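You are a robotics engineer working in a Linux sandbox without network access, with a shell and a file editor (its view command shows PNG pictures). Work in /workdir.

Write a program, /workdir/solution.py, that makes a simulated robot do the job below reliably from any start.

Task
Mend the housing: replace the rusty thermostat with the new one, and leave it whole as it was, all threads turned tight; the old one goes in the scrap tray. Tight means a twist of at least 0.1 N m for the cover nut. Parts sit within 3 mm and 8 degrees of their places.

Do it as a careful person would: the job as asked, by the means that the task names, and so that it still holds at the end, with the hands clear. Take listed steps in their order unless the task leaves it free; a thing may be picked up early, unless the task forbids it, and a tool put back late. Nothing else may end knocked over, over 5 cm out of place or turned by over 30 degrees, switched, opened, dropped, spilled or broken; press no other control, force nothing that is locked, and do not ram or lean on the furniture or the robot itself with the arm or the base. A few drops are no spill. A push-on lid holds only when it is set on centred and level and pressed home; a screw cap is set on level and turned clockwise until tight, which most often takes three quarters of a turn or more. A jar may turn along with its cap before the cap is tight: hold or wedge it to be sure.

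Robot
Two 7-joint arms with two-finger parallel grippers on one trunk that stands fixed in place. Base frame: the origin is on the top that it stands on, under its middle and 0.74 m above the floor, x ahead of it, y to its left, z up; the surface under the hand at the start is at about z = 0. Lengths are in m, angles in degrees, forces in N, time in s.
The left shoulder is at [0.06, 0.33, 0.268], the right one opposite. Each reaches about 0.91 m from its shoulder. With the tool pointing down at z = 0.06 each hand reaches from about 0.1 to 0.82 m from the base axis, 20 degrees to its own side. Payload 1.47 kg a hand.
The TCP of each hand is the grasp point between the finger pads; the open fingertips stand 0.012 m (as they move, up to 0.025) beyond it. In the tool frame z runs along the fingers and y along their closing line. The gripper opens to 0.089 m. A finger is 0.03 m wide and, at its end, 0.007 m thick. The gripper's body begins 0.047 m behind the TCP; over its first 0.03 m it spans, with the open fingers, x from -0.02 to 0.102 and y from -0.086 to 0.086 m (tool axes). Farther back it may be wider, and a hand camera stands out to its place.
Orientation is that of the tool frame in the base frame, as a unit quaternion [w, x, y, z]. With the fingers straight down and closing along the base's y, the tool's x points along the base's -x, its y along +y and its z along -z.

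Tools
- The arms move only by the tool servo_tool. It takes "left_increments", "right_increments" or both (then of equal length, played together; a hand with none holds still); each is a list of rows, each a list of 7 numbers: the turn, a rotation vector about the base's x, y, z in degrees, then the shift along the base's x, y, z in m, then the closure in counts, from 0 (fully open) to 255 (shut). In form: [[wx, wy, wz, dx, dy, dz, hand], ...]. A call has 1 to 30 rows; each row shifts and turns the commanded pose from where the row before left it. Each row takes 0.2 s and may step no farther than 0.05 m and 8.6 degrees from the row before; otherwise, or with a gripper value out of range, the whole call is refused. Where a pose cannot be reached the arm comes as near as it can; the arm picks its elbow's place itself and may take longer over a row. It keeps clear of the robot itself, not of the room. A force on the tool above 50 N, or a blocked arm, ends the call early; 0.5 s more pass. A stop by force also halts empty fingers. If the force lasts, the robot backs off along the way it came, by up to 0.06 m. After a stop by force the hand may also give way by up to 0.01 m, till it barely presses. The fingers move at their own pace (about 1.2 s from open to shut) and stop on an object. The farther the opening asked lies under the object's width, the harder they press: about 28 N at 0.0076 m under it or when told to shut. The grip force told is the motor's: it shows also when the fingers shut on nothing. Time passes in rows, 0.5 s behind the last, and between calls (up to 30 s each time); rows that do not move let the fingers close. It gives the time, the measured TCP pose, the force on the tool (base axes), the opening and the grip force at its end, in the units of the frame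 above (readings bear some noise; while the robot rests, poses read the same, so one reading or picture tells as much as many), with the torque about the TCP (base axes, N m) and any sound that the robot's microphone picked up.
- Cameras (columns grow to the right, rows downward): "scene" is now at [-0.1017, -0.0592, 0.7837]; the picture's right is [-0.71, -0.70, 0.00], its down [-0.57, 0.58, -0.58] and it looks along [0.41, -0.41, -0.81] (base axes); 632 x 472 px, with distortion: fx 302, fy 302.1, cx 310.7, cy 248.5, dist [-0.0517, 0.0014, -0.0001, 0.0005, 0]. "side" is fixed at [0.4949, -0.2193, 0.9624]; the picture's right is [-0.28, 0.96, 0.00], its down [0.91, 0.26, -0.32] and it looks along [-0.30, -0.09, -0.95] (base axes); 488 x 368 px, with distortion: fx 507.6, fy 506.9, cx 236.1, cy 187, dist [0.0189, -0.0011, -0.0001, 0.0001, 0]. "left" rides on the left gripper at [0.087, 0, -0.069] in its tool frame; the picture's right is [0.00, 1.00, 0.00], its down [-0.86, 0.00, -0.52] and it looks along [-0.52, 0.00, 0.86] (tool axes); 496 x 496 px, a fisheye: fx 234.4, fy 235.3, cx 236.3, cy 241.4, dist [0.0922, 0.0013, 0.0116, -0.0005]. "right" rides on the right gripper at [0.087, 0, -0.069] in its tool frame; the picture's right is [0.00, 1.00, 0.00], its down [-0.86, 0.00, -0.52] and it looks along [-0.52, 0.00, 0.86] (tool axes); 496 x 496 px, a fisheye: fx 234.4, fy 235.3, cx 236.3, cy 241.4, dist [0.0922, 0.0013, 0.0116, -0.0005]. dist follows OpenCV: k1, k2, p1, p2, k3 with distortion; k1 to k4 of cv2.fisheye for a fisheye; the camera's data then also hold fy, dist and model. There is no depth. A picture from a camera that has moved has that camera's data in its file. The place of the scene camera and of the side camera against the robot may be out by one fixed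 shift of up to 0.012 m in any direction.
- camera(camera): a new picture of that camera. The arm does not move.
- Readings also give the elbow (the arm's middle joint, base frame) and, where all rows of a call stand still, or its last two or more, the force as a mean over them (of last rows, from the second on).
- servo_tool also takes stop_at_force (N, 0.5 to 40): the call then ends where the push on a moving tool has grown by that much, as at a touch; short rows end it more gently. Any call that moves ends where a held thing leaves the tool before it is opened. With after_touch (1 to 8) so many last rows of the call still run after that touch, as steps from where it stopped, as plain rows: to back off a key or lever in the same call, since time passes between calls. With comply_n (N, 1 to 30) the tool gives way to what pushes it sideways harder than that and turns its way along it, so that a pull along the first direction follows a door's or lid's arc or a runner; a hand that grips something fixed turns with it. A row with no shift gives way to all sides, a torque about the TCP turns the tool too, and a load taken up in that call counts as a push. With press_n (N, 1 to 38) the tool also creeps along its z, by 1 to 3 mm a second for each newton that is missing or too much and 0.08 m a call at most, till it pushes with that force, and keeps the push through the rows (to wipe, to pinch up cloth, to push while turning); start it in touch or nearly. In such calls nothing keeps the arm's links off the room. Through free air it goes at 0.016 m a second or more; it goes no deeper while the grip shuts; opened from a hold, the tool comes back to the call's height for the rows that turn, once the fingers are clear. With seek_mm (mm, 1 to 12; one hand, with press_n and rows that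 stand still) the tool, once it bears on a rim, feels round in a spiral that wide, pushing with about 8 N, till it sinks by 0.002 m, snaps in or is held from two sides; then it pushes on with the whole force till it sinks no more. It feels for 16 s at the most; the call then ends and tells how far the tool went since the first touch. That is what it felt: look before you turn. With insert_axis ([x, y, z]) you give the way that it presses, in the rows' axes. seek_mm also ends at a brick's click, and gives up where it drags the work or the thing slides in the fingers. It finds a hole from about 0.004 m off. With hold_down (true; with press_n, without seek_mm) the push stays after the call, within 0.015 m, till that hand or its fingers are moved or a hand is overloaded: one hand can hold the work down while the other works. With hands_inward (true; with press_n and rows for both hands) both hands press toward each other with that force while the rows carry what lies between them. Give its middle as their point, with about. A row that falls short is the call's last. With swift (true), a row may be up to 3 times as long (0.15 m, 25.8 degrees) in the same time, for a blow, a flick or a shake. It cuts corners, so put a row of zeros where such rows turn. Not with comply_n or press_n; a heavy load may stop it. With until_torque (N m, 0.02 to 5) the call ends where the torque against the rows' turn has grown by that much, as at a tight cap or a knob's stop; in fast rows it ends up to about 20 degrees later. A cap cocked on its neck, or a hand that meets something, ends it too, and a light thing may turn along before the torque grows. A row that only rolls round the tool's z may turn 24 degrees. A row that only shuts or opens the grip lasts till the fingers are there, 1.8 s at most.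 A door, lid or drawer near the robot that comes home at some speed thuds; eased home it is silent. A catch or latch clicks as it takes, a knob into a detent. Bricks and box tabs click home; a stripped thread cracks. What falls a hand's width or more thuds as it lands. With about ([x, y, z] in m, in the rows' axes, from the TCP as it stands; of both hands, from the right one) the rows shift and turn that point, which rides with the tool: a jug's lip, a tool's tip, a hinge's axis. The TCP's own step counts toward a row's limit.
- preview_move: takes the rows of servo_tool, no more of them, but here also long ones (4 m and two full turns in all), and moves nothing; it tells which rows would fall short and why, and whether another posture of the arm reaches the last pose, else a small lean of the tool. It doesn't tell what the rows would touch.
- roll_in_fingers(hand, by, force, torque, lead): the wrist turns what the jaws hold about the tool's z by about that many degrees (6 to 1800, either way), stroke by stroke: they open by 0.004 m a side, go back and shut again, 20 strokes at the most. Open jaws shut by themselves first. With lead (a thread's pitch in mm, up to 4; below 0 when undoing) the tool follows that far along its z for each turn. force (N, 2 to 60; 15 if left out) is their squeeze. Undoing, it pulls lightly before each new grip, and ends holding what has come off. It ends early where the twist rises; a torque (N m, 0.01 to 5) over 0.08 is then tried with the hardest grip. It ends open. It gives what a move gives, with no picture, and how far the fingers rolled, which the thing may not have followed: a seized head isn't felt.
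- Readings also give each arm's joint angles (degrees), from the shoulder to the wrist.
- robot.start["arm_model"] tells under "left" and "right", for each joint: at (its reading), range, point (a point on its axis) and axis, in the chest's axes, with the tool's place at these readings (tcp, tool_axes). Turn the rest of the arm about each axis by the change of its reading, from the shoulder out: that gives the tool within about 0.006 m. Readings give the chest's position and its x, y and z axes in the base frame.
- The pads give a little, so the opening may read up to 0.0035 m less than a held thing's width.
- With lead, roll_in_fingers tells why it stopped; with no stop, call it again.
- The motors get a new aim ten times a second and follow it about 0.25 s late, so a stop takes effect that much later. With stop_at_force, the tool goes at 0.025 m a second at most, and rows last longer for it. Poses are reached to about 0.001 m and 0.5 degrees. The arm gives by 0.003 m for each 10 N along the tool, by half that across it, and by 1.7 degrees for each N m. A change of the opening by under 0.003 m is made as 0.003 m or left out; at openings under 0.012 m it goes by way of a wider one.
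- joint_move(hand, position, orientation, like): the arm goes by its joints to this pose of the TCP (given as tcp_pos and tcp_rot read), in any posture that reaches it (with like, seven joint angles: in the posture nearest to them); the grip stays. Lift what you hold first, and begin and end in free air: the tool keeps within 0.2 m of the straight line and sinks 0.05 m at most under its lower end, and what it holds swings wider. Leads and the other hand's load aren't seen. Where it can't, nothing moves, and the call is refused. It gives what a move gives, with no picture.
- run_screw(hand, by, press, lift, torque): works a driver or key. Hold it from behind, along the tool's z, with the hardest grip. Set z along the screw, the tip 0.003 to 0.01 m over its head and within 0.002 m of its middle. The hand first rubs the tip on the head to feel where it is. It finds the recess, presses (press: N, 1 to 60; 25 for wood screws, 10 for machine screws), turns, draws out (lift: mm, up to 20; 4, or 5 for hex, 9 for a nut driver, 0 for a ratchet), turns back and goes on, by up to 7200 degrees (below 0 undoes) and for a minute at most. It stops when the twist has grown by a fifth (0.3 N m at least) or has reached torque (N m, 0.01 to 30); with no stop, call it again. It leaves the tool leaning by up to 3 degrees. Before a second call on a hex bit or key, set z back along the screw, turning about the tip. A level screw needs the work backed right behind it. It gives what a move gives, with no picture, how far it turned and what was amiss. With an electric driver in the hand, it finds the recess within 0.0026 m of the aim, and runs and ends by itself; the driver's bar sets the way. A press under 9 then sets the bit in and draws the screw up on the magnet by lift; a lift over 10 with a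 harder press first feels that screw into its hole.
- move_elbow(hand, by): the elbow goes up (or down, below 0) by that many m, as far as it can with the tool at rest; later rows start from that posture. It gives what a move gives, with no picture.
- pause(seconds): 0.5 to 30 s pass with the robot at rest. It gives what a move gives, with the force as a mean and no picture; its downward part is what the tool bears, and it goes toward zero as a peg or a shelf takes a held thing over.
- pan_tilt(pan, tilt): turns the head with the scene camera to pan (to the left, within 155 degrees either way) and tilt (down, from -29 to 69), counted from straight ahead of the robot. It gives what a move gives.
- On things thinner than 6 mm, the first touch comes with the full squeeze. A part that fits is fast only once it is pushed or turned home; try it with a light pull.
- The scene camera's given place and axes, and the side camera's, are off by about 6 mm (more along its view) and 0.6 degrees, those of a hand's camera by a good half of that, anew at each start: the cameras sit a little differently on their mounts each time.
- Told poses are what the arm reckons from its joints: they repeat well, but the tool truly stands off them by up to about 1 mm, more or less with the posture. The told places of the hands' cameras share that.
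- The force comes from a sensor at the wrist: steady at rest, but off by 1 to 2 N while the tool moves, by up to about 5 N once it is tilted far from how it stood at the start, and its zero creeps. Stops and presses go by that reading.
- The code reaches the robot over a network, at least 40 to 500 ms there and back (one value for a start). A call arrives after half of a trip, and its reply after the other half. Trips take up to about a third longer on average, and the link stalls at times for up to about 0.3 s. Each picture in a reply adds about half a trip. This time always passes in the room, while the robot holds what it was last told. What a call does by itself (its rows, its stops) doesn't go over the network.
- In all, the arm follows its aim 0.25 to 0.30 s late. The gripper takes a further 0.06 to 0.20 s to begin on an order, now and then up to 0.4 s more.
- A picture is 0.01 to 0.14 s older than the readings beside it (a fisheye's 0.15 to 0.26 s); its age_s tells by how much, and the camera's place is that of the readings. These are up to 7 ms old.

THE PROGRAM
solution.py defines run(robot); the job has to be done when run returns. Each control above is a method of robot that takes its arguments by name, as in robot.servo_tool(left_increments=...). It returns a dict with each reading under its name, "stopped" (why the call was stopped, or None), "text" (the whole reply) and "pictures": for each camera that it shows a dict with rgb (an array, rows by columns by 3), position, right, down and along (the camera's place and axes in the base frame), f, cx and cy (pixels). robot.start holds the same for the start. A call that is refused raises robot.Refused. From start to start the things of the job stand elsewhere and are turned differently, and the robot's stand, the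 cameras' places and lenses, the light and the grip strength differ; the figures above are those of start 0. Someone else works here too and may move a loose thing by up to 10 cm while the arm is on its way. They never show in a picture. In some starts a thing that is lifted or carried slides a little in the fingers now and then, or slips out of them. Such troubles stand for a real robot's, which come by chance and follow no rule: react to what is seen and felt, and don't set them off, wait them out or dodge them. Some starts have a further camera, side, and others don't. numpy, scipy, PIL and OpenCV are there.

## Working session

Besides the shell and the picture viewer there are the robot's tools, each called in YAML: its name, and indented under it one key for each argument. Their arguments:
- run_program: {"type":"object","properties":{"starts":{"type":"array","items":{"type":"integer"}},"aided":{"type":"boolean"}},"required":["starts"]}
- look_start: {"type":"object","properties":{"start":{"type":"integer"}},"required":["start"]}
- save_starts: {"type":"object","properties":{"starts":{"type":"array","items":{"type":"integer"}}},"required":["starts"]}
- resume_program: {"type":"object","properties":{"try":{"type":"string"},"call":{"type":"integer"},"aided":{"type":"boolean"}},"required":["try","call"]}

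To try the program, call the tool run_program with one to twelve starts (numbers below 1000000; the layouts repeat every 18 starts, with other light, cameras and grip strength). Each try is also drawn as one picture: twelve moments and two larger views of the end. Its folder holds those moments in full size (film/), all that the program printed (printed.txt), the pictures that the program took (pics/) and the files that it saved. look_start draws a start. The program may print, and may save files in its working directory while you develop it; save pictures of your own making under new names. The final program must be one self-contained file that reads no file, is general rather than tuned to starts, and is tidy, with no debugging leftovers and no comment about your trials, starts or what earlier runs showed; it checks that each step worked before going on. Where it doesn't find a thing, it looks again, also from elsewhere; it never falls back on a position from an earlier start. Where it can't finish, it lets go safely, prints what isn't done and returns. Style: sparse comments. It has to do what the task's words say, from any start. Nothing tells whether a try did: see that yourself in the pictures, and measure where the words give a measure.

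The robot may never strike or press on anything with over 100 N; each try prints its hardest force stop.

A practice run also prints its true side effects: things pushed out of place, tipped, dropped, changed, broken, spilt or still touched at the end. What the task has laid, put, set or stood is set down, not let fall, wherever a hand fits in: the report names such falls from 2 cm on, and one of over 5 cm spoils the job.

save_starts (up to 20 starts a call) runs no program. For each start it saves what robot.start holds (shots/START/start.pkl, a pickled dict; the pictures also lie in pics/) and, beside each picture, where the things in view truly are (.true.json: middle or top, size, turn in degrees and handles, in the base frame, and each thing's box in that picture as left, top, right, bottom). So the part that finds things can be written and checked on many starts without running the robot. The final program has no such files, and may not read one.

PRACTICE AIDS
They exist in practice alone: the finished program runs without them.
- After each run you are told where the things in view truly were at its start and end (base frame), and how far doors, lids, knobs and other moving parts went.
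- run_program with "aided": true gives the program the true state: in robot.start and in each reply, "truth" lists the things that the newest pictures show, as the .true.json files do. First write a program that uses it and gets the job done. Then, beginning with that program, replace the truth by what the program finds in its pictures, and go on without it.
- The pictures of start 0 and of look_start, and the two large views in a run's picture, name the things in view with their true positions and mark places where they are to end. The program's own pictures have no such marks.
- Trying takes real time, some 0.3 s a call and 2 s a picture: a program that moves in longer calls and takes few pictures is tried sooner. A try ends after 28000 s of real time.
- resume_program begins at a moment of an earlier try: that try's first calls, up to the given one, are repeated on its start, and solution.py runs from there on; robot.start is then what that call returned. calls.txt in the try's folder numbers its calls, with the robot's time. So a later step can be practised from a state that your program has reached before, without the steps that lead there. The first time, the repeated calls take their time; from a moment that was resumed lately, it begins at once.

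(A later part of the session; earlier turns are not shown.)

```bash
cd /workdir && cat parts/00_head.py parts/05_shapes.py parts/07_models.py parts/10_view.py parts/20_fit.py parts/25_stray.py
```

```text
"""Replace the thermostat in the housing: nuts off, cover off, swap, cover on, nuts tight.

Things are found by fitting edge models to the pictures of the hand cameras.
Lengths are in m, angles in degrees.
"""
import collections
import copy
import functools
import itertools
import math

import cv2
import numpy as np
from scipy.ndimage import gaussian_filter
from scipy.spatial import ConvexHull, KDTree
from scipy.spatial.transform import Rotation

UP = np.array([0.0, 0.0, 1.0])


class Trouble(Exception):
    """A step did not work out."""


def wrap(angle, period=360.0):
    return (angle + period / 2) % period - period / 2


def unit(v):
    return v / np.maximum(np.linalg.norm(v, axis=-1, keepdims=True), 1e-12)


def apart(a, b):
    """Distance as seen from above."""
    return np.linalg.norm(np.subtract(a, b)[..., :2], axis=-1)


def bearing(v):
    return math.degrees(math.atan2(v[1], v[0]))


def turn(vector):
    return Rotation.from_rotvec(vector, degrees=True).as_matrix()


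def turn_vector(matrix):
    return Rotation.from_matrix(matrix).as_rotvec(degrees=True)


class Pose:
    def __init__(self, p=(0, 0, 0), R=None):
        self.p = np.array(p, float)
        self.R = np.eye(3) if R is None else np.array(R, float)

    def __matmul__(self, other):
        return Pose(self.p + self.R @ other.p, self.R @ other.R)

    def __call__(self, points):
        return np.asarray(points) @ self.R.T + self.p

    def inverse(self):
        return Pose(-self.R.T @ self.p, self.R.T)

    def shifted(self, by):
        return Pose(self.p + by, self.R)

    def drawn_back(self, by):
        return self.shifted(by * self.R[:, 2])

    def at_height(self, z):
        return Pose([self.p[0], self.p[1], z], self.R)

    @property
    def tilt(self):
        return math.degrees(math.atan2(math.hypot(*self.R[:2, 2]), self.R[2, 2]))

    @property
    def lean(self):
        """Rotation vector that tips the vertical onto the z axis."""
        toward = math.atan2(self.R[1, 2], self.R[0, 2])
        return self.tilt * np.array([-math.sin(toward), math.cos(toward), 0.0])

    @property
    def yaw(self):
        return bearing(turn(-self.lean) @ self.R[:, 0])


def flat(x=0.0, y=0.0, z=0.0, yaw=0.0):
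    return Pose([x, y, z], turn([0, 0, yaw]))


def pitched(angle):
    return Pose(R=turn([0, angle, 0]))


def spun(pose, step, span=360):
    return [pose @ flat(yaw=yaw) for yaw in range(0, span, step)]
def edge_samples(a, b, step, normals):
    """Each sample holds a point, its step along the edge and the normals of the two faces that meet there."""
    count = math.ceil(np.linalg.norm(b - a) / step)
    return [[a + (b - a) * (i + 0.5) / count, (b - a) / count, *normals] for i in range(count)]


class Solid:
    """The convex hull of some corners."""

    def __init__(self, points, step=0.002):
        hull = ConvexHull(points)
        self.planes = np.unique(hull.equations.round(6), axis=0)
        self.centre = (hull.min_bound + hull.max_bound) / 2
        self.radius = np.linalg.norm(hull.points - self.centre, axis=1).max()
        self.edges = []
        for (face, k), other in np.ndenumerate(hull.neighbors):
            normals = hull.equations[[face, other], :3]
            if other > face and normals[0] @ normals[1] < 0.99999:
                self.edges += edge_samples(*hull.points[np.delete(hull.simplices[face], k)], step, normals)

    def heights(self, points):
        return points @ self.planes[:, :3].T + self.planes[:, 3]

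    def hides(self, points, eye, skin):
        toward = self.centre - eye
        hidden = toward @ toward - (unit(points - eye) @ toward) ** 2 < (self.radius + skin) ** 2
        near, far = self.heights(points[hidden]) - skin, self.heights(eye) - skin
        crossing = near / np.where(near == far, 1e-12, near - far)
        enters = np.where(near > 0, np.where(far > 0, 2.0, crossing), 0.0).max(axis=1)
        hidden[hidden] = enters < np.where(far > 0, crossing, 1.0).clip(max=1.0).min(axis=1)
        return hidden


class Shape:
    """Solids, level rims on their faces, and points of known colour. Of walls only the rims show."""

    def __init__(self, solids, rims=(), walls=(), period=180, **colours):
        self.solids, self.period, self.colours = [*solids, *walls], period, colours
        edges = [edge for solid in solids for edge in solid.edges]
        for rim in rims:
            loop = rim[ConvexHull(rim[:, :2]).vertices]
            for a, b in itertools.pairwise([*loop, loop[0]]):
                edges += edge_samples(a, b, 0.005, (UP, -UP))
        self.edges = np.array(edges)
        self.points = self.edges[:, 0]
        self.centre = (self.points.min(axis=0) + self.points.max(axis=0)) / 2
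        self.radius = np.linalg.norm(self.points - self.centre, axis=1).max()


class Thing:
    def __init__(self, shape, pose):
        self.shape, self.pose = shape, pose

    @property
    def centre(self):
        return self.pose(self.shape.centre)

    @property
    def foot(self):
        return self.pose(self.shape.points)[:, 2].min()

    def hides(self, points, eye, skin=-0.0003):
        points, eye = map(self.pose.inverse(), (points, eye))
        return np.any([solid.hides(points, eye, skin) for solid in self.shape.solids], axis=0)

    def outline(self, eye):
        """Points and steps of the creases and silhouettes that face the eye."""
        point, step, first, second = self.shape.edges.transpose(1, 0, 2)
        ray = unit(self.pose.inverse()(eye) - point)
        a, b = (first * ray).sum(axis=1), (second * ray).sum(axis=1)
        shown = (a * b < 0) | (((first * second).sum(axis=1) < 0.8) & (np.minimum(a, b) > 0.2))
        return self.pose(point[shown]), step[shown] @ self.pose.R.T

    def touches(self, points, margin):
        points = self.pose.inverse()(points)
        inside = np.zeros(len(points), bool)
        for solid in self.shape.solids:
            near = np.linalg.norm(points - solid.centre, axis=1) < solid.radius + margin
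            inside[near] |= solid.heights(points[near]).max(axis=1) < margin
        return inside

    def meets(self, other, margin):
        if np.linalg.norm(self.centre - other.centre) > self.shape.radius + other.shape.radius + margin:
            return False
        return any(a.touches(b.pose(b.shape.points), margin).any() for a, b in ((self, other), (other, self)))


def ring(radius, x=0.0, y=0.0, z=0.0, sides=36):
    angles = np.arange(sides) * math.tau / sides
    return np.column_stack([x + radius * np.cos(angles), y + radius * np.sin(angles), np.full(sides, z)])


def corners(x, y):
    return [(x, y), (-x, y), (-x, -y), (x, -y)]


def oblong(length, width, radius=0.0, z=0.0):
    return np.vstack([ring(radius, x, y, z, 16) for x, y in corners(length / 2 - radius, width / 2 - radius)])


def prism(outline, low, high, step=0.002):
    return Solid([*(outline + low * UP), *(outline + high * UP)], step)
STUDS = (-0.048, 0.048)
PITCH = 0.00125
THERMOSTAT_SEAT, COVER_SEAT, NUT_SEAT, THREAD_START = 0.033, 0.062, 0.092, 0.0997
LIP, TRAY_FLOOR = 0.0095, 0.004
LEDGES = (0.0, TRAY_FLOOR, 0.008, 0.032)
FULL_OPENING = 0.0888

FLANGE = np.vstack([ring(0.035)] + [ring(0.0118, x) for x in STUDS])
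HOUSING = Shape([prism(oblong(0.19, 0.1295, 0.007), 0, 0.008, 0.004), prism(FLANGE, 0.008, 0.062, 0.004)]
                + [prism(ring(0.005, x, y, sides=18), 0.008, 0.012) for x, y in corners(0.0845, 0.0543)]
                + [prism(ring(0.004, x, sides=18), 0.062, 0.101, 0.003) for x in STUDS],
                [ring(0.028, z=0.062)], [prism(oblong(0.02, 0.129), 0.016, 0.036)],
                blue=[(x, y, 0.008) for x, y in corners(0.075, 0.045) + corners(0.085, 0.02) + corners(0.03, 0.055)],
                pale=[(x, 0, 0.072) for x in (-0.033, 0.033)])
COVER = Shape([prism(FLANGE, 0, LIP), prism(ring(0.026), LIP, 0.028), prism(ring(0.016), 0.028, 0.062, 0.003)]
              + [prism(ring(0.01, x), LIP, 0.03, 0.003) for x in STUDS],
              [ring(0.0123, z=0.062), ring(0.0215)] + [ring(0.005, x, z=z) for x in STUDS for z in (0, 0.03)],
              pale=[*ring(0.022, z=0.028, sides=6), *((x, 0, 0.01) for x in (-0.054, -0.035, 0.035, 0.054))])
NUT = Shape([prism(ring(0.0083, sides=24), 0, 0.0025), prism(ring(0.0075, sides=6), 0.0025, 0.0128, 0.0015)],
            [ring(0.0042, z=z) for z in (0, 0.0128)], period=60,
            brass=[*ring(0.0058, z=0.0128, sides=6), *ring(0.006, z=0.003, sides=6)])
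THERMOSTAT = ([prism(ring(0.0155), 0.002, 0.0275), prism(ring(0.0269), 0.026, 0.029), prism(ring(0.015), 0.029, 0.031),
               Solid([*oblong(0.033, 0.012, z=0.029), *oblong(0.0265, 0.012, z=0.048)])],
              [ring(0.0236, z=0.029), ring(0.0236, z=0.026), ring(0.006)])
NEW = Shape(*THERMOSTAT, brass=[*ring(0.018, z=0.029, sides=6), (0, 0, 0.04)])
OLD = Shape(*THERMOSTAT, rust=NEW.colours["brass"])
TRAY_WALLS = oblong(0.118, 0.0035) + [0, 0.048, 0], oblong(0.0035, 0.088) + [0.063, 0, 0]
TRAY = Shape([], [oblong(0.129, 0.099, 0.011), oblong(0.13, 0.1, 0.011, 0.034), oblong(0.123, 0.093, 0.008, 0.034)],
             [prism(oblong(0.12, 0.09), 0, TRAY_FLOOR)]
             + [prism(side * wall, 0, 0.034) for wall in TRAY_WALLS for side in (1, -1)],
             red=[(x, y, 0.034) for x, y in corners(0.052, 0.038) + corners(0.02, 0.015)])
RACK = Shape([prism(oblong(0.136, 0.065), 0, 0.032, 0.004)], [ring(0.0175, x, z=0.032) for x in (-0.034, 0.034)],
             pale=[(x, y, 0.032) for x, y in corners(0.058, 0.023) + corners(0.006, 0.02)],
             wood=[(x, y, 0) for x, y in corners(0.095, 0.02) + corners(0.04, 0.055)])
LEAFLET = Shape([Solid([(x, y, z) for x in (-0.21, 0.21) for y, z in ((-0.095, 0), (0.045, 0.265), (0.095, 0))],
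                       0.008)], period=360,
                pale=[(x, y, z) for x in (-0.195, -0.07, 0.07, 0.195) for y, z in ((-0.09, 0.01), (-0.03, 0.125))],
                wood=[(x, -0.11, 0) for x in (-0.19, -0.07, 0.07, 0.19)] + [(x, -0.085, 0) for x in (-0.235, 0.235)])
COLUMN = Shape([prism(ring(0.052, sides=16), 0, 0.3, 0.012)])
MAST = Shape([prism(ring(0.045, sides=16), 0, 0.07, 0.012), prism(ring(0.025, sides=8), 0.07, 0.6, 0.012)])
POSTS = [Thing(MAST, Pose()), Thing(COLUMN, flat(0.06, 0.33)), Thing(COLUMN, flat(0.06, -0.33))]
PALM = Solid([*oblong(0.04, 0.11, z=0.047), *oblong(0.08, 0.12, z=0.13), *oblong(0.14, 0.14, z=0.32)], 0.012)
CAMERA = Solid([*(oblong(0.034, 0.044) + [-0.087, 0, 0.05]), *(oblong(0.08, 0.044) + [-0.068, 0, 0.11])], 0.008)


def fingertip(opening):
    """How far the fingertips stand beyond the grasp point."""
    return 0.0234 - 0.0115 * (opening / FULL_OPENING) ** 3


@functools.cache
def finger_shape(opening):
    knuckle = 0.054 - 0.14 * opening
    pad = [(x, y, z) for x in (-0.015, 0.015) for y in (0, 0.007) for z in (0, 0.044)]
    back = [(x, 0.013, z) for x in (-0.008, 0.008) for z in (0.009, 0.044)]
    link = [(x, y, z) for x in (-0.015, 0.015)
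            for y, z in ((0, 0.042), (0.02, 0.042), (knuckle, 0.06), (knuckle, 0.09), (-opening / 2, 0.09))]
    return Shape([Solid((np.array(piece) + [0, opening / 2, -fingertip(opening)]) * [1, side, 1], 0.005)
                  for piece in (pad + back, link) for side in (1, -1)])


@functools.cache
def hand_shape(opening):
    return Shape(finger_shape(opening).solids + [PALM, CAMERA])
def sample(image, pixels, method=cv2.INTER_CUBIC):
    count = pixels.size // 2
    padded = np.resize(pixels.astype(np.float32), (count // 256 + 1, 256, 2))
    values = cv2.remap(image, padded, None, method)
    return values.reshape(-1, *image.shape[2:])[:count].reshape(pixels.shape[:-1] + image.shape[2:])


def ramp(value, low, high):
    return np.clip((value - low) / (high - low), 0, 1)


def packed(image):
    return (255 * image).round().astype(np.uint8)


def distinctness(slope):
    return slope ** 2 / (slope ** 2 + 0.06 ** 2)


class View:
    """One picture of a hand's fisheye camera."""

    def __init__(self, picture, hand, opening, mount):
        self.picture, self.hand = picture, hand
        self.fingers = Thing(finger_shape(round(opening, 3)), hand)
        axes = np.column_stack([picture["right"], picture["down"], picture["along"]])
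        self.told = Pose(picture["position"], Rotation.from_matrix(axes).as_matrix())
        self.pose = self.told @ mount
        brightness = cv2.GaussianBlur(self.rgb.mean(axis=2), (0, 0), 5)[..., None] + 40
        self.slopes = [cv2.Scharr(self.rgb, -1, *order) / 32 / brightness for order in ((1, 0), (0, 1))]

    @property
    def rgb(self):
        return cv2.GaussianBlur(np.asarray(self.picture["rgb"], np.float32), (0, 0), 0.45)

    @property
    def mount(self):
        return self.told.inverse() @ self.pose

    def colours(self):
        """How well each pixel fits each colour. The wooden top gives the picture's cast."""
        red, green, blue = np.log(self.rgb + 12).transpose(2, 0, 1)
        cast = 0.3 * (np.percentile(red - blue, 85).clip(0.44, 0.9) - 0.54)
        warm, yellow, light = red - green - cast, green - blue - cast, self.rgb.mean(axis=2)
        brass = ramp(yellow - 1.5 * warm, 0.08, 0.22) * ramp(2 * warm + yellow, 0.1, 0.3)
        wood = ramp(warm + yellow, 0.15, 0.3) * ramp(warm - yellow, 0.25, 0.12) * (1 - brass)
        brown = ramp(warm - 0.8 * yellow + light / 1500, 0.15, 0.22) * ramp(warm, 0.08, 0.18)
        fits = {"blue": ramp(warm + yellow, 0.0, -0.2),
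                "red": ramp(warm - 2 * yellow, 0.1, 0.35),
                "brass": np.maximum(brass, 0.6 * ramp(light, 235, 250)),
                "rust": brown * ramp(warm - yellow + light / 400, 0.75, 0.6),
                "pale": ramp(np.hypot(warm, yellow), 0.25, 0.12) * ramp(light, 25, 60),
                "wood": wood}
        return {colour: packed(image) for colour, image in fits.items()}

    def shade(self, colour, points):
        return sample(self.colours[colour], self.project(points), cv2.INTER_LINEAR) / 255

    def edge_map(self):
        """Nearness of an edge, for each of eight directions."""
        dx, dy = self.slopes
        layers = []
        for nx, ny, _ in ring(1.0, sides=16)[:8].tolist():
            across, along = np.linalg.norm([dx * nx + dy * ny, dx * ny - dy * nx], axis=3)
            layers.append(distinctness(across) * (across > 2.5 * along))
        return packed(cv2.GaussianBlur(np.dstack(layers), (0, 0), 0.8))

    def cells(self, pixels):
        return np.round(pixels).astype(int) @ [1, self.edge_map.shape[1]]

    def nearness(self, cells, normals):
        layers = np.round(np.arctan2(normals[:, 1], normals[:, 0]) * 8 / math.pi).astype(int) % 8
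        return self.edge_map.take(8 * cells + layers, mode="clip") / np.float32(255)

    def project(self, points, pose=None):
        pose = pose or self.pose
        local = (points - pose.p) @ pose.R
        radius = np.maximum(np.hypot(local[..., 0], local[..., 1]), 1e-9)
        angle = np.arctan2(radius, local[..., 2])
        k, square = self.picture["dist"], angle * angle
        scale = angle * (1 + square * (k[0] + square * (k[1] + square * (k[2] + square * k[3])))) / radius
        return (local[..., :2] * scale[..., None] * [self.picture["f"], self.picture["fy"]]
                + [self.picture["cx"], self.picture["cy"]])

    def covers(self, points):
        """Inside the lens's circle and not behind the gripper's body."""
        ray = unit(points - self.pose.p)
        in_hand = ray @ self.hand.R
        return (ray @ self.pose.R[:, 2] > 0.62) & (in_hand[..., 0] < -1.8 * in_hand[..., 2])

    def sees(self, points, things):
        seen = self.covers(points) & ~self.fingers.hides(points, self.pose.p, 0.0015)
        for thing in things:
            seen[seen] = ~thing.hides(points[seen], self.pose.p)
        return seen

    def trace(self, things, scene, limit=5000):
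        """The things' visible edges: points, their pixels, normals and lengths in the picture."""
        points, steps = map(np.concatenate, zip(*(thing.outline(self.pose.p) for thing in things)))
        stride = math.ceil(len(points) / limit)
        points, steps = points[::stride], steps[::stride] * stride
        seen = self.sees(points, [*things, *scene])
        points, steps = points[seen], steps[seen]
        pixels = self.project(points)
        along = self.project(points + steps / 2) - self.project(points - steps / 2)
        return points, pixels, unit(along[:, ::-1] * [1, -1]), np.linalg.norm(along, axis=1)

    def snap(self, pixels, normals, reach):
        """How far along each normal the picture shows a matching edge, and how well it matches."""
        steps = np.arange(-2.5 * reach - 0.5, 2.5 * reach + 0.6, 0.5)
        line = pixels[:, None] + steps[:, None] * normals[:, None]
        dx, dy = (sample(slope, line) for slope in self.slopes)
        nx, ny = normals.T[..., None, None]
        across, along = np.linalg.norm([dx * nx + dy * ny, dx * ny - dy * nx], axis=3)
        a, b, c = across[:, :-2], across[:, 1:-1], across[:, 2:]
        peak = (b > a) & (b >= c) & (b > 1.7 * along[:, 1:-1])
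        offsets = steps[1:-1] + 0.25 * peak * (c - a) / np.maximum(2 * b - a - c, 1e-9)
        matches = peak * distinctness(b) * np.exp(-0.5 * (offsets / reach) ** 2)
        best = np.arange(len(pixels)), matches.argmax(axis=1)
        return offsets[best], matches[best]
ALIKE, CONVINCING = 0.42, 0.55
HERE = np.zeros((1, 3))
SLIDING = (0.004, 0.004, 0, 0, 0, 6)
PUSHED = (0.02, 0.02, 0, 0, 0, 5)
LOOSE = (0.004, 0.004, 0.004, 6, 6, 10)
TUMBLED = (0.004, 0.004, 0.004, 10, 10, 10)
MOUNT_PLAY = (0.005, 0.005, 0.006, 0.4, 0.4, 0.4)
FINE = (2, 1.4, 1, 0.7, 0.7)
NARROW = (3, 2, 2, 1.4, 1, 1, 0.7, 0.7)
WIDE = (8, 6, 5, 4, 3) + NARROW


def nudge(vector):
    return Pose(vector[:3], turn(vector[3:]))


def fit(things, views, scene, play, camera_play=(0,) * 6, axes=None, reaches=NARROW):
    """Move the things as one, and the camera on its mount, till their edges lie on the pictures'.

    play is how far each of x, y, z and the three turns may be expected to be off.
    """
    play = np.array([*play, *camera_play], float)
    ways = np.diag(play)[play > 0]
    gone = np.zeros(len(ways))
    for reach in reaches:
        pivot = Pose(things[0].centre, axes)
        stiffness, pull = np.eye(len(ways)), -gone
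        trials = [(pivot @ nudge(way[:6]) @ pivot.inverse(), nudge(way[6:])) for way in 0.01 * ways]
        for view in views:
            points, pixels, normals, lengths = view.trace(things, scene)
            offsets, matches = view.snap(pixels, normals, reach)
            shifts = [view.project(motion(points), view.pose @ mount) - pixels for motion, mount in trials]
            rates = (shifts * normals).sum(axis=2) / 0.01
            weighted = rates * matches * lengths / (4 * reach ** 2)
            stiffness, pull = stiffness + weighted @ rates.T, pull + weighted @ offsets
        step = np.linalg.solve(stiffness, pull)
        gone = gone + step
        for thing in things:
            thing.pose = pivot @ nudge((step @ ways)[:6]) @ pivot.inverse() @ thing.pose
        for view in views:
            view.pose = view.pose @ nudge((step @ ways)[6:])
    return likeness(things, views, scene)


def likeness(things, views, scene, reach=1.0):
    """The share of the things' edges that the pictures show."""
    found, total = 0.0, 10.0
    for view in views:
        _, pixels, normals, lengths = view.trace(things, scene)
        found, total = found + view.snap(pixels, normals, reach)[1] @ lengths, total + lengths.sum()
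    return found / total


def grid(centre, half, step):
    xs, ys = (c + step * np.arange(-int(h / step), int(h / step) + 1) for c, h in zip(centre[:2], np.broadcast_to(half, 2)))
    return np.array([(x, y, 0.0) for x in xs for y in ys])


def colour_match(shape, pose, views, shifts=HERE):
    """For each shift of the pose, how well the pictures show the shape's colours."""
    found, total = 0.0, 1.0
    for view, (colour, probes) in itertools.product(views, shape.colours.items()):
        points = pose(probes)[:, None] + shifts
        covered = view.covers(points)
        found = found + (view.shade(colour, points) * covered).sum(axis=0)
        total = total + covered.sum(axis=0)
    return found / total


def edge_match(thing, views, scene, shifts):
    """For each shift of the thing, how near its edges come to those in the pictures."""
    found, total = np.zeros(len(shifts)), 10.0
    for view in views:
        points, _, normals, lengths = view.trace([thing], scene, 150)
        found += view.nearness(view.cells(view.project(points + shifts[:, None])), normals) @ lengths
        total += lengths.sum()
    return found / total


def best(trials):
    return max(trials, key=lambda trial: trial[0])


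def best_of(trials, count):
    return [pose for _, pose in sorted(trials, key=lambda trial: -trial[0])[:count]]


def guesses(shape, stances, spots, views, scene, seeds=4):
    """Likely poses of the shape near any of the spots, in any of the stances: by colour first, then by edges."""
    size = np.ptp(shape.points, axis=0).max()
    colours = np.array([colour_match(shape, stance, views, spots) for stance in stances])
    promise, found = colours.max(axis=0), []
    shifts = grid((0, 0), 0.06 * size + 0.006, 0.01 * size + 0.001)
    while len(found) < 2 * seeds and promise.max() > max(0.2, 0.6 * colours.max()):
        i, trials = promise.argmax(), []
        for k in np.flatnonzero(colours[:, i] > 0.8 * promise[i]):
            pose = stances[k].shifted(spots[i])
            match = edge_match(Thing(shape, pose), views, scene, shifts)
            trials.append((match.max(), pose.shifted(shifts[match.argmax()])))
        found += sorted(trials, key=lambda trial: -trial[0])[:2]
        promise[np.linalg.norm(spots - spots[i], axis=1) < 2 * shifts.max()] = 0
    return best_of(found, seeds)


def merit(thing, views, scene, play, reaches=NARROW):
    """Fit the thing and rate the outcome by edges and colour."""
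    return fit([thing], views, scene, play, reaches=reaches) + 0.15 * colour_match(thing.shape, thing.pose, views)[0]


def seek(shape, stances, spots, views, scene, play, known=()):
    """The best fitting pose, or None where nothing looks like the shape."""
    things = [Thing(shape, pose) for pose in (*known, *guesses(shape, stances, spots, views, scene))]
    return best([(ALIKE + 0.07, None), *((merit(thing, views, scene, play), thing.pose) for thing in things)])[1]
def tint(colour, spots, views, scene):
    """How well the pictures agree that each spot has the colour."""
    found, total = 0.5 * math.log(0.1), 0.5
    for view in views:
        seen = view.sees(spots, scene)
        found = found + seen * np.log(0.1 + view.shade(colour, spots))
        total = total + seen
    return np.exp(found / total)


def patches(shape, near, reach, views, scene, earlier):
    """Middles of patches of the shape's colour and size that the earlier views lack, the likeliest first."""
    colour, = shape.colours
    layer = grid(near, reach, 0.007)
    spots = np.concatenate([layer + z * UP for z in np.arange(0.005, 0.14, 0.007)])
    gain = (tint(colour, spots, views, scene) - 0.8 * tint(colour, spots, earlier, [])).clip(0)
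    side, size = math.isqrt(len(layer)), 0.3 * shape.radius / 0.007
    gain = gaussian_filter(gain.reshape(-1, side, side), size, mode="nearest")
    gain = (gain - 0.9 * gaussian_filter(gain, (0, 3 * size, 3 * size))).ravel()
    gain /= 1 + (apart(spots, near) / reach) ** 2 + (spots[:, 2] / 0.15) ** 2
    while gain.max() > 0.04:
        best = spots[gain.argmax()]
        yield best
        gain[apart(spots, best) < 0.05] = 0


@functools.cache
def attitudes(shape):
    """Poses about the shape's centre: lying on each side of its hull, and leaning in between."""
    sides = ConvexHull(shape.points - shape.centre).equations
    between = unit(np.array(list(itertools.product(range(-3, 4), repeat=3))) + 0.01)
    ups = [UP]
    for up in [*-sides[np.argsort(-sides[:, 3]), :3], *between]:
        if max((twin(up) @ np.transpose(ups)).max() for twin in spun(Pose(), shape.period)) < 0.96:
            ups.append(up)
    return [Pose(R=Rotation.align_vectors(UP, up)[0].as_matrix()) @ Pose(-shape.centre) for up in ups]


def tumbled(shape, near, views, seeds=20):
    """Likely poses, in any attitude, of a shape whose centre is near that point."""
    def placed(attitude):
        found, total = 0.0, 10.0
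        for view, (offsets, which) in zip(views, moves):
            _, pixels, normals, lengths = view.trace([Thing(shape, attitude.shifted(near))], [], 150)
            found = found + (view.nearness(view.cells(pixels) + offsets[:, None], normals) @ lengths)[which]
            total += lengths.sum()
        return found.max() / total, attitude.shifted(spots[found.argmax()])

    spots = near + list(itertools.product(np.linspace(-1, 1, 37) * (0.012 + 0.45 * shape.radius), repeat=3))
    moves = [np.unique(view.cells(view.project(spots) - view.project(near)), return_inverse=True) for view in views]
    return best_of([best(placed(yawed @ pose) for yawed in spun(Pose(), 12)) for pose in attitudes(shape)], seeds)
```

```bash
cd /workdir && cat parts/30_arm.py parts/40_parts.py parts/50_bench.py
```

```text
# Hand poses are kept upright: z runs up the wrist, y is the closing line, the camera sits at -x.
TOOL_IN_HAND = np.diag([-1.0, 1.0, -1.0])
SHUT = 0.0
CRUISE = 0.34
STEEPEST = 62
REARMOST = -0.05


def hand_pose(reading, side):
    w, x, y, z = reading[side + "_tcp_rot"]
    return Pose(reading[side + "_tcp_pos"], Rotation.from_quat([x, y, z, w]).as_matrix() @ TOOL_IN_HAND)


class Arm:
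    def __init__(self, robot, side):
        self.robot, self.side, self.reading = robot, side, robot.start
        self.outward = 1 if side == "left" else -1
        self.shoulder = np.array([0.06, 0.33 * self.outward, 0.0])
        self.rest = flat(0.3, 0.58 * self.outward, CRUISE + 0.04, -135 * self.outward)
        self.aim, self.opening = self.pose, FULL_OPENING
        self.mount, self.calibrated = Pose(), False

    @property
    def pose(self):
        return hand_pose(self.reading, self.side)

    @property
    def width(self):
        return self.reading[self.side + "_grip_width"]

    @property
    def twist(self):
        return self.reading[self.side + "_wrist_torque"][2]

    def heading(self, pose):
        """Wrist roll: 0 with the camera facing away from the shoulder, at its stop near 180."""
        return wrap(pose.yaw + 180 - bearing(pose.p - self.shoulder))

    def headed(self, point, heading):
        return flat(*point, bearing(point - self.shoulder) + 180 + heading)

    def raised(self, pose, z):
        """The pose as near to that height as the arm's length allows."""
        ceiling = math.sqrt(max(0.0, 0.71 ** 2 - apart(pose(0.25 * UP), self.shoulder) ** 2))
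        return pose.at_height(max(pose.p[2], min(z, ceiling)))

    def strain(self, pose):
        """Grows toward the limits of reach, roll and lean, and near the trunk and the other arm."""
        wrist, bulk = pose(0.25 * UP), pose([[0, 0, 0.1], [-0.087, 0, 0.07]])
        reach = apart(wrist, self.shoulder)
        limits = np.array([max(0.178 / reach, 0.205 / math.hypot(reach, wrist[2] - 0.22)),
                           math.hypot(reach, pose.p[2]) / 0.725, abs(self.heading(pose)) / 168, pose.tilt / STEEPEST,
                           0.135 / apart(bulk, self.shoulder * [1, -1, 1]).min(), 0.07 / apart(bulk, 0).min()])
        if limits.max() >= 1 or pose.p[0] < REARMOST:
            return math.inf
        return 10 * (limits ** 4).sum() + pose.tilt / 10

    def between(self, start, end, step, angle):
        """Poses from start to end, swung about the shoulder so that the wrist never meets its stop."""
        def polar(pose):
            return np.array([apart(pose.p, self.shoulder), bearing(pose.p - self.shoulder), pose.p[2],
                             self.heading(pose), *pose.lean])

        def cartesian(q):
            spot = self.shoulder + turn([0, 0, q[1]]) @ [q[0], 0, q[2]]
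            return Pose(spot, turn(q[4:]) @ turn([0, 0, q[1] + q[3] - 180]))

        a, b = polar(start), polar(end)
        d = b - a
        length = math.hypot(d[0], math.radians(d[1]) * max(a[0], b[0]), d[2])
        swing = abs(d[1] + d[3]) + np.linalg.norm(d[4:])
        count = max(1, math.ceil(length / step), math.ceil(swing / angle))
        return [cartesian(a + d * (i + 1) / count) for i in range(count)]

    def route(self, stops, step, angle):
        return [pose for a, b in itertools.pairwise([self.aim, *stops]) for pose in self.between(a, b, step, angle)]

    def rows(self, poses):
        """Shifts are whole tenths of a millimetre, so that no rounding adds up."""
        counts = round(255 * (1 - self.opening / FULL_OPENING))
        steps = (np.append(turn_vector(b.R @ a.R.T), b.p.round(4) - a.p.round(4))
                 for a, b in itertools.pairwise([self.aim, *poses]))
        return {self.side + "_increments": [[*step.tolist(), counts] for step in steps]}

    def call(self, control, **arguments):
        try:
            return getattr(self.robot, control)(**arguments)
        except self.robot.Refused as refusal:
            raise Trouble(f"{control} was refused: {refusal}") from None

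    def can_follow(self, *stops):
        reply = self.call("preview_move", **self.rows(self.route(stops, 0.12, 45)[:30]))
        return self.side + " hand would fall short" not in reply

    def play(self, poses, **options):
        """One row for each pose. Gives the reason for a stop, or None."""
        for first in range(0, len(poses), 30):
            line = [self.aim, *poses[first:first + 30]]
            self.reading = self.call("servo_tool", **self.rows(line[1:]), **options)
            stopped = self.reading["stopped"]
            self.aim = self.pose if stopped else line[-1]
            if stopped and "on the row's line" in stopped:
                here = self.pose
                a, b = min(itertools.pairwise(line), key=lambda ab: np.linalg.norm(ab[0].p + ab[1].p - 2 * here.p))
                way = unit(b.p - a.p)
                self.aim = Pose(a.p + way * (way @ (here.p - a.p)), here.R)
            if stopped:
                return stopped
        return None

    def move(self, *stops, step=0.04, roughly=False):
        """Through free air."""
        stopped = self.play(self.route(stops, step, 8.2))
        if stopped:
            raise Trouble(stopped)
        off, twisted = self.pose.p - self.aim.p, turn_vector(self.pose.R @ self.aim.R.T)
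        short = np.linalg.norm(off) > 0.006 or np.linalg.norm(twisted) > 4
        self.aim = self.pose if short else Pose(self.aim.p + 0.35 * off, turn(0.35 * twisted) @ self.aim.R)
        if short and not roughly:
            raise Trouble(f"the {self.side} hand fell short")

    def settle(self, pose):
        """Arrive as exactly as the joints allow; they ignore tiny steps, so each try takes a run-up."""
        self.move(pose)
        for _ in range(3):
            if apart(self.pose.p, pose.p) > 0.00045:
                self.move(pose.shifted(0.005 * UP), pose)

    def feel(self, way, force, step=0.002):
        """Go that way till the force is met. Gives the reason for a stop, or None."""
        count = max(1, math.ceil(np.linalg.norm(way) / step))
        return self.play([self.aim.shifted(way * (i + 1) / count) for i in range(count)], stop_at_force=force)

    def screw(self, by, step=22.5, **options):
        """Roll the wrist and follow the thread's lead. Gives the reason for a stop, or None."""
        angles = np.linspace(0, by, max(1, math.ceil(abs(by) / step)) + 1)[1:]
        lead = PITCH / 360 if self.opening == SHUT else 0
        return self.play([self.aim.shifted(lead * angle * UP) @ flat(yaw=angle) for angle in angles], **options)

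    def fingers(self, opening):
        self.opening = min(opening, FULL_OPENING)
        self.play([self.aim])
        if abs(self.width - self.opening) > 0.002:
            self.wait()
        return self.width

    def wait(self):
        self.reading = self.call("pause", seconds=0.5)

    def raise_elbow(self):
        self.reading = self.call("move_elbow", hand=self.side, by=0.2)
        self.aim = self.pose

    def look(self):
        self.wait()
        picture = self.call("camera", camera=self.side)["pictures"][self.side]
        return View(picture, self.pose, self.width, self.mount)
class Grip(Pose):
    """A hand pose in a part's frame, given by its fingertips, and the part's width between the fingers."""

    def __init__(self, tips, width, play=0.011):
        super().__init__(tips(fingertip(width) * UP), tips.R)
        self.width, self.opening = width, width + play


def grips_from_above(z, width, yaws=(0,), leans=(0,)):
    return [Grip(flat(z=z + 0.015 * abs(math.sin(math.radians(lean))), yaw=yaw) @ pitched(lean), width)
            for lean, yaw in itertools.product(leans, yaws)]


class Part(Thing):
    """A loose part. It is steady while its height and tilt are known, and home once it is where it is to end.

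    Its waists (height, width, whether round) are where it can be gripped when it lies askew.
    """

    def __init__(self, name, shape, pose, steady=True):
        super().__init__(shape, pose)
        self.name, self.steady = name, steady
        self.home = self.lost = False
        self.trip, self.snags = [], []
        if shape is NUT:
            self.grips = grips_from_above(0.0045, 0.013)
            self.waists = [(0.0015, 0.0168, True), (0.0105, 0.014, True)]
        elif shape is COVER:
            self.grips = grips_from_above(0.032, 0.032, yaws=range(0, 360, 30))
            self.waists = [(0.052, 0.032, True), (0.005, 0.07, False)]
        else:
            self.grips = grips_from_above(0.0355, 0.012, leans=(0, -12, 12, -24, 24))
            self.waists = [(0.028, 0.0535, True), (0.01, 0.031, True), (0.005, 0.031, True), (0.042, 0.012, False)]

    def seen_at(self, pose):
        self.pose = pose.shifted(-min(0.0, Thing(self.shape, pose).foot) * UP)

    def has_snagged(self, hand):
        return any(np.abs(hand(CAMERA.centre) - snag(CAMERA.centre)).max() < 0.008 for snag in self.snags)

    def twins(self):
        """The poses that count as its present one; the cover has to stay the same way round."""
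        return [self.pose] if self.shape is COVER else spun(self.pose, self.shape.period)

    def makeshift_grips(self):
        """Grips across the waists, on the cover's lip or anyhow on a nut, each with its depth on the pads."""
        for z, width, is_round in self.waists:
            yaws = bearing(UP @ self.pose.R) + np.arange(0, 360, 20) if is_round else range(0, 360, self.shape.period)
            for yaw, pitch, depth in itertools.product(yaws, range(5, 180, 10), (0.011, 0.007, 0.004)):
                for x, flip in itertools.product((0, 0.015 - depth, depth - 0.015), (0, 180)):
                    yield Grip(flat(z=z, yaw=yaw) @ pitched(pitch) @ flat(x, 0, -depth, flip), width, 0.009), depth
        if self.shape is COVER:
            for yaw, flip in itertools.product(range(0, 360, 5), (-90, 90)):
                yield Grip(flat(z=LIP / 2, yaw=yaw) @ pitched(90) @ flat(z=0.028, yaw=flip), LIP, 0.009), 0.004
        if self.shape is NUT:
            level = self.pose.inverse() @ Pose(self.centre)
            for around, pitch, x in itertools.product(spun(level, 15), range(-45, 46, 15), (0, -0.012, 0.012)):
                yield Grip(around @ pitched(pitch) @ flat(x, 0, -0.004), 0.0153, 0.01), -0.1

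    def stance(self, grip, tilt):
        """The part at that tilt, as low over the origin as the fingers allow, and the gap left under it."""
        body = Thing(self.shape, Pose(R=turn(-tilt * unit(grip.lean))))
        lowest = min(body.foot, Thing(hand_shape(round(grip.opening, 3)), body.pose @ grip).foot - 0.002)
        return body.pose.shifted(-np.array([*body.centre[:2], lowest])), body.foot - lowest
TABLE = grid((0.26, 0), (0.3, 0.75), 0.005)
MIDDLE = np.array([0.28, 0.0, 0.0])
HOVER = 0.05


class Bench:
    """What is known of the table, and how to move and look over it."""

    def __init__(self, robot):
        self.arms = [Arm(robot, side) for side in ("left", "right")]
        self.arm = self.arms[-1]
        self.things, self.parts, self.housing = [], [], None
        self.load = self.grip = self.hold = None

    def around(self, *things):
        return [thing for thing in self.things + self.parts if thing not in things]

    def assembly(self):
        return [self.housing] + [part for part in self.parts if part is not self.load and part.steady
                                 and apart(part.pose.p, self.housing.pose.p) < 0.055 and part.pose.p[2] > 0.02]

    def is_clear(self, pose, opening, margin, part=None):
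        """Whether the hand has room there: with its load, which may sag, or else at work on the part."""
        movers = [Thing(hand_shape(round(opening, 3)), pose)]
        if self.load and not part:
            movers += [Thing(self.load.shape, pose.shifted(-sag * UP) @ self.hold) for sag in (0, 0.012)]
        return all(mover.foot > margin / 4 and not any(mover.meets(thing, margin) for thing in self.around(part, self.load))
                   for mover in movers)

    def way_to(self, goal, *onward):
        """Up, across and down, as low as is safe; failing that, upright, and by the middle where there is room."""
        def stops(z, detour):
            first, last = arm.raised(start, z), arm.raised(goal, z)
            middle = [arm.headed(MIDDLE + [0, end.p[1] / 2, z], arm.heading(end)) for end in (start, goal)]
            upright = [flat(*first.p, first.yaw), *(middle if detour > 1 else []), flat(*last.p, last.yaw)]
            return [first, *(upright if detour else []), last, goal]

        def is_free(way):
            return all(self.is_clear(pose, arm.width, 0.01)
                       for leg in itertools.pairwise(way[:-1]) for pose in arm.between(*leg, 0.015, 10))

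        arm, start = self.arm, self.arm.aim
        lowest = max(start.p[2], goal.p[2])
        for detour in (0, 1, 2) if max(start.tilt, goal.tilt) > 5 else (0, 2):
            ways = (stops(z, detour) for z in np.arange(lowest, max(lowest, CRUISE) + 0.03, 0.025))
            for way in itertools.islice(filter(is_free, ways), 0, 4, 3):
                if arm.can_follow(*way, *onward):
                    return way
        return None

    def wriggle_free(self):
        """Step out from under the other arm's shoulder and take a fresh posture."""
        arm = self.arm
        away = 0.04 * unit((arm.aim.p - arm.shoulder * [1, -1, 1]) * [1, 1, 0])
        for way in (away + 0.01 * UP, away + 0.04 * UP):
            if self.is_clear(arm.aim.shifted(way), arm.width, 0.003):
                arm.feel(way, 3, 0.005)
        arm.raise_elbow()

    def go(self, goal, roughly=False):
        way = self.way_to(goal)
        if not way:
            self.wriggle_free()
            way = self.way_to(goal)
        if not way:
            raise Trouble(f"the {self.arm.side} hand finds no way")
        self.arm.move(*way, step=0.025 if self.load else 0.04, roughly=roughly)

    def arms_for(self, point):
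        """The arms, with the handier one for that point first."""
        return sorted(self.arms, key=lambda arm: abs(apart(point, arm.shoulder) - 0.43) + 0.1 * (arm is not self.arm))

    def use(self, arm):
        if arm is not self.arm:
            self.go(self.arm.rest, roughly=True)
            self.arm = arm
        if self.housing and not arm.calibrated:
            self.calibrate()

    def look(self):
        view = self.arm.look()
        if self.load:
            self.load.pose = view.hand @ self.hold
        return view

    def look_from(self, poses):
        """Views from those of the poses that the hand can take."""
        for pose in poses:
            way = self.arm.strain(pose) < math.inf and self.is_clear(pose, self.arm.width, 0.01) and self.way_to(pose)
            if way:
                self.arm.move(*way, roughly=True)
                yield self.look()

    def look_round(self, point, z, headings=(-100, 0, 100)):
        """Views of a point from several sides, from farther off where the hand can't get over it."""
        if not self.load:
            self.arm.fingers(FULL_OPENING)
        views, order = [], -1 if self.arm.heading(self.arm.aim) > 0 else 1
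        for rise, back, heading in itertools.product((0, 0.08), (0, 0.08, 0.16), (*headings, 150, 50, -50, -150)):
            pose = self.arm.headed(np.array([*point[:2], z + rise]), order * heading) @ flat(-back)
            if len(views) < len(headings) and all(abs(wrap(pose.yaw - view.hand.yaw)) > 45 for view in views):
                views += self.look_from([pose])
        return views

    def calibrate(self):
        """Find how the camera sits on its hand from views all round the housing."""
        views = self.look_round(self.housing.pose.p, 0.16, (-110, 0, 110))
        if len(views) > 1:
            things = self.assembly()
            if fit(things, views, self.around(*things), SLIDING, MOUNT_PLAY, reaches=WIDE) < ALIKE:
                raise Trouble("the housing does not look as it should")
            self.arm.mount = views[0].mount
        self.arm.calibrated = True

    def refit_housing(self, views):
        things = self.assembly()
        fit(things, views, self.around(*things), (0.0005, 0.0005, 0, 0, 0, 0.3), reaches=FINE)
```

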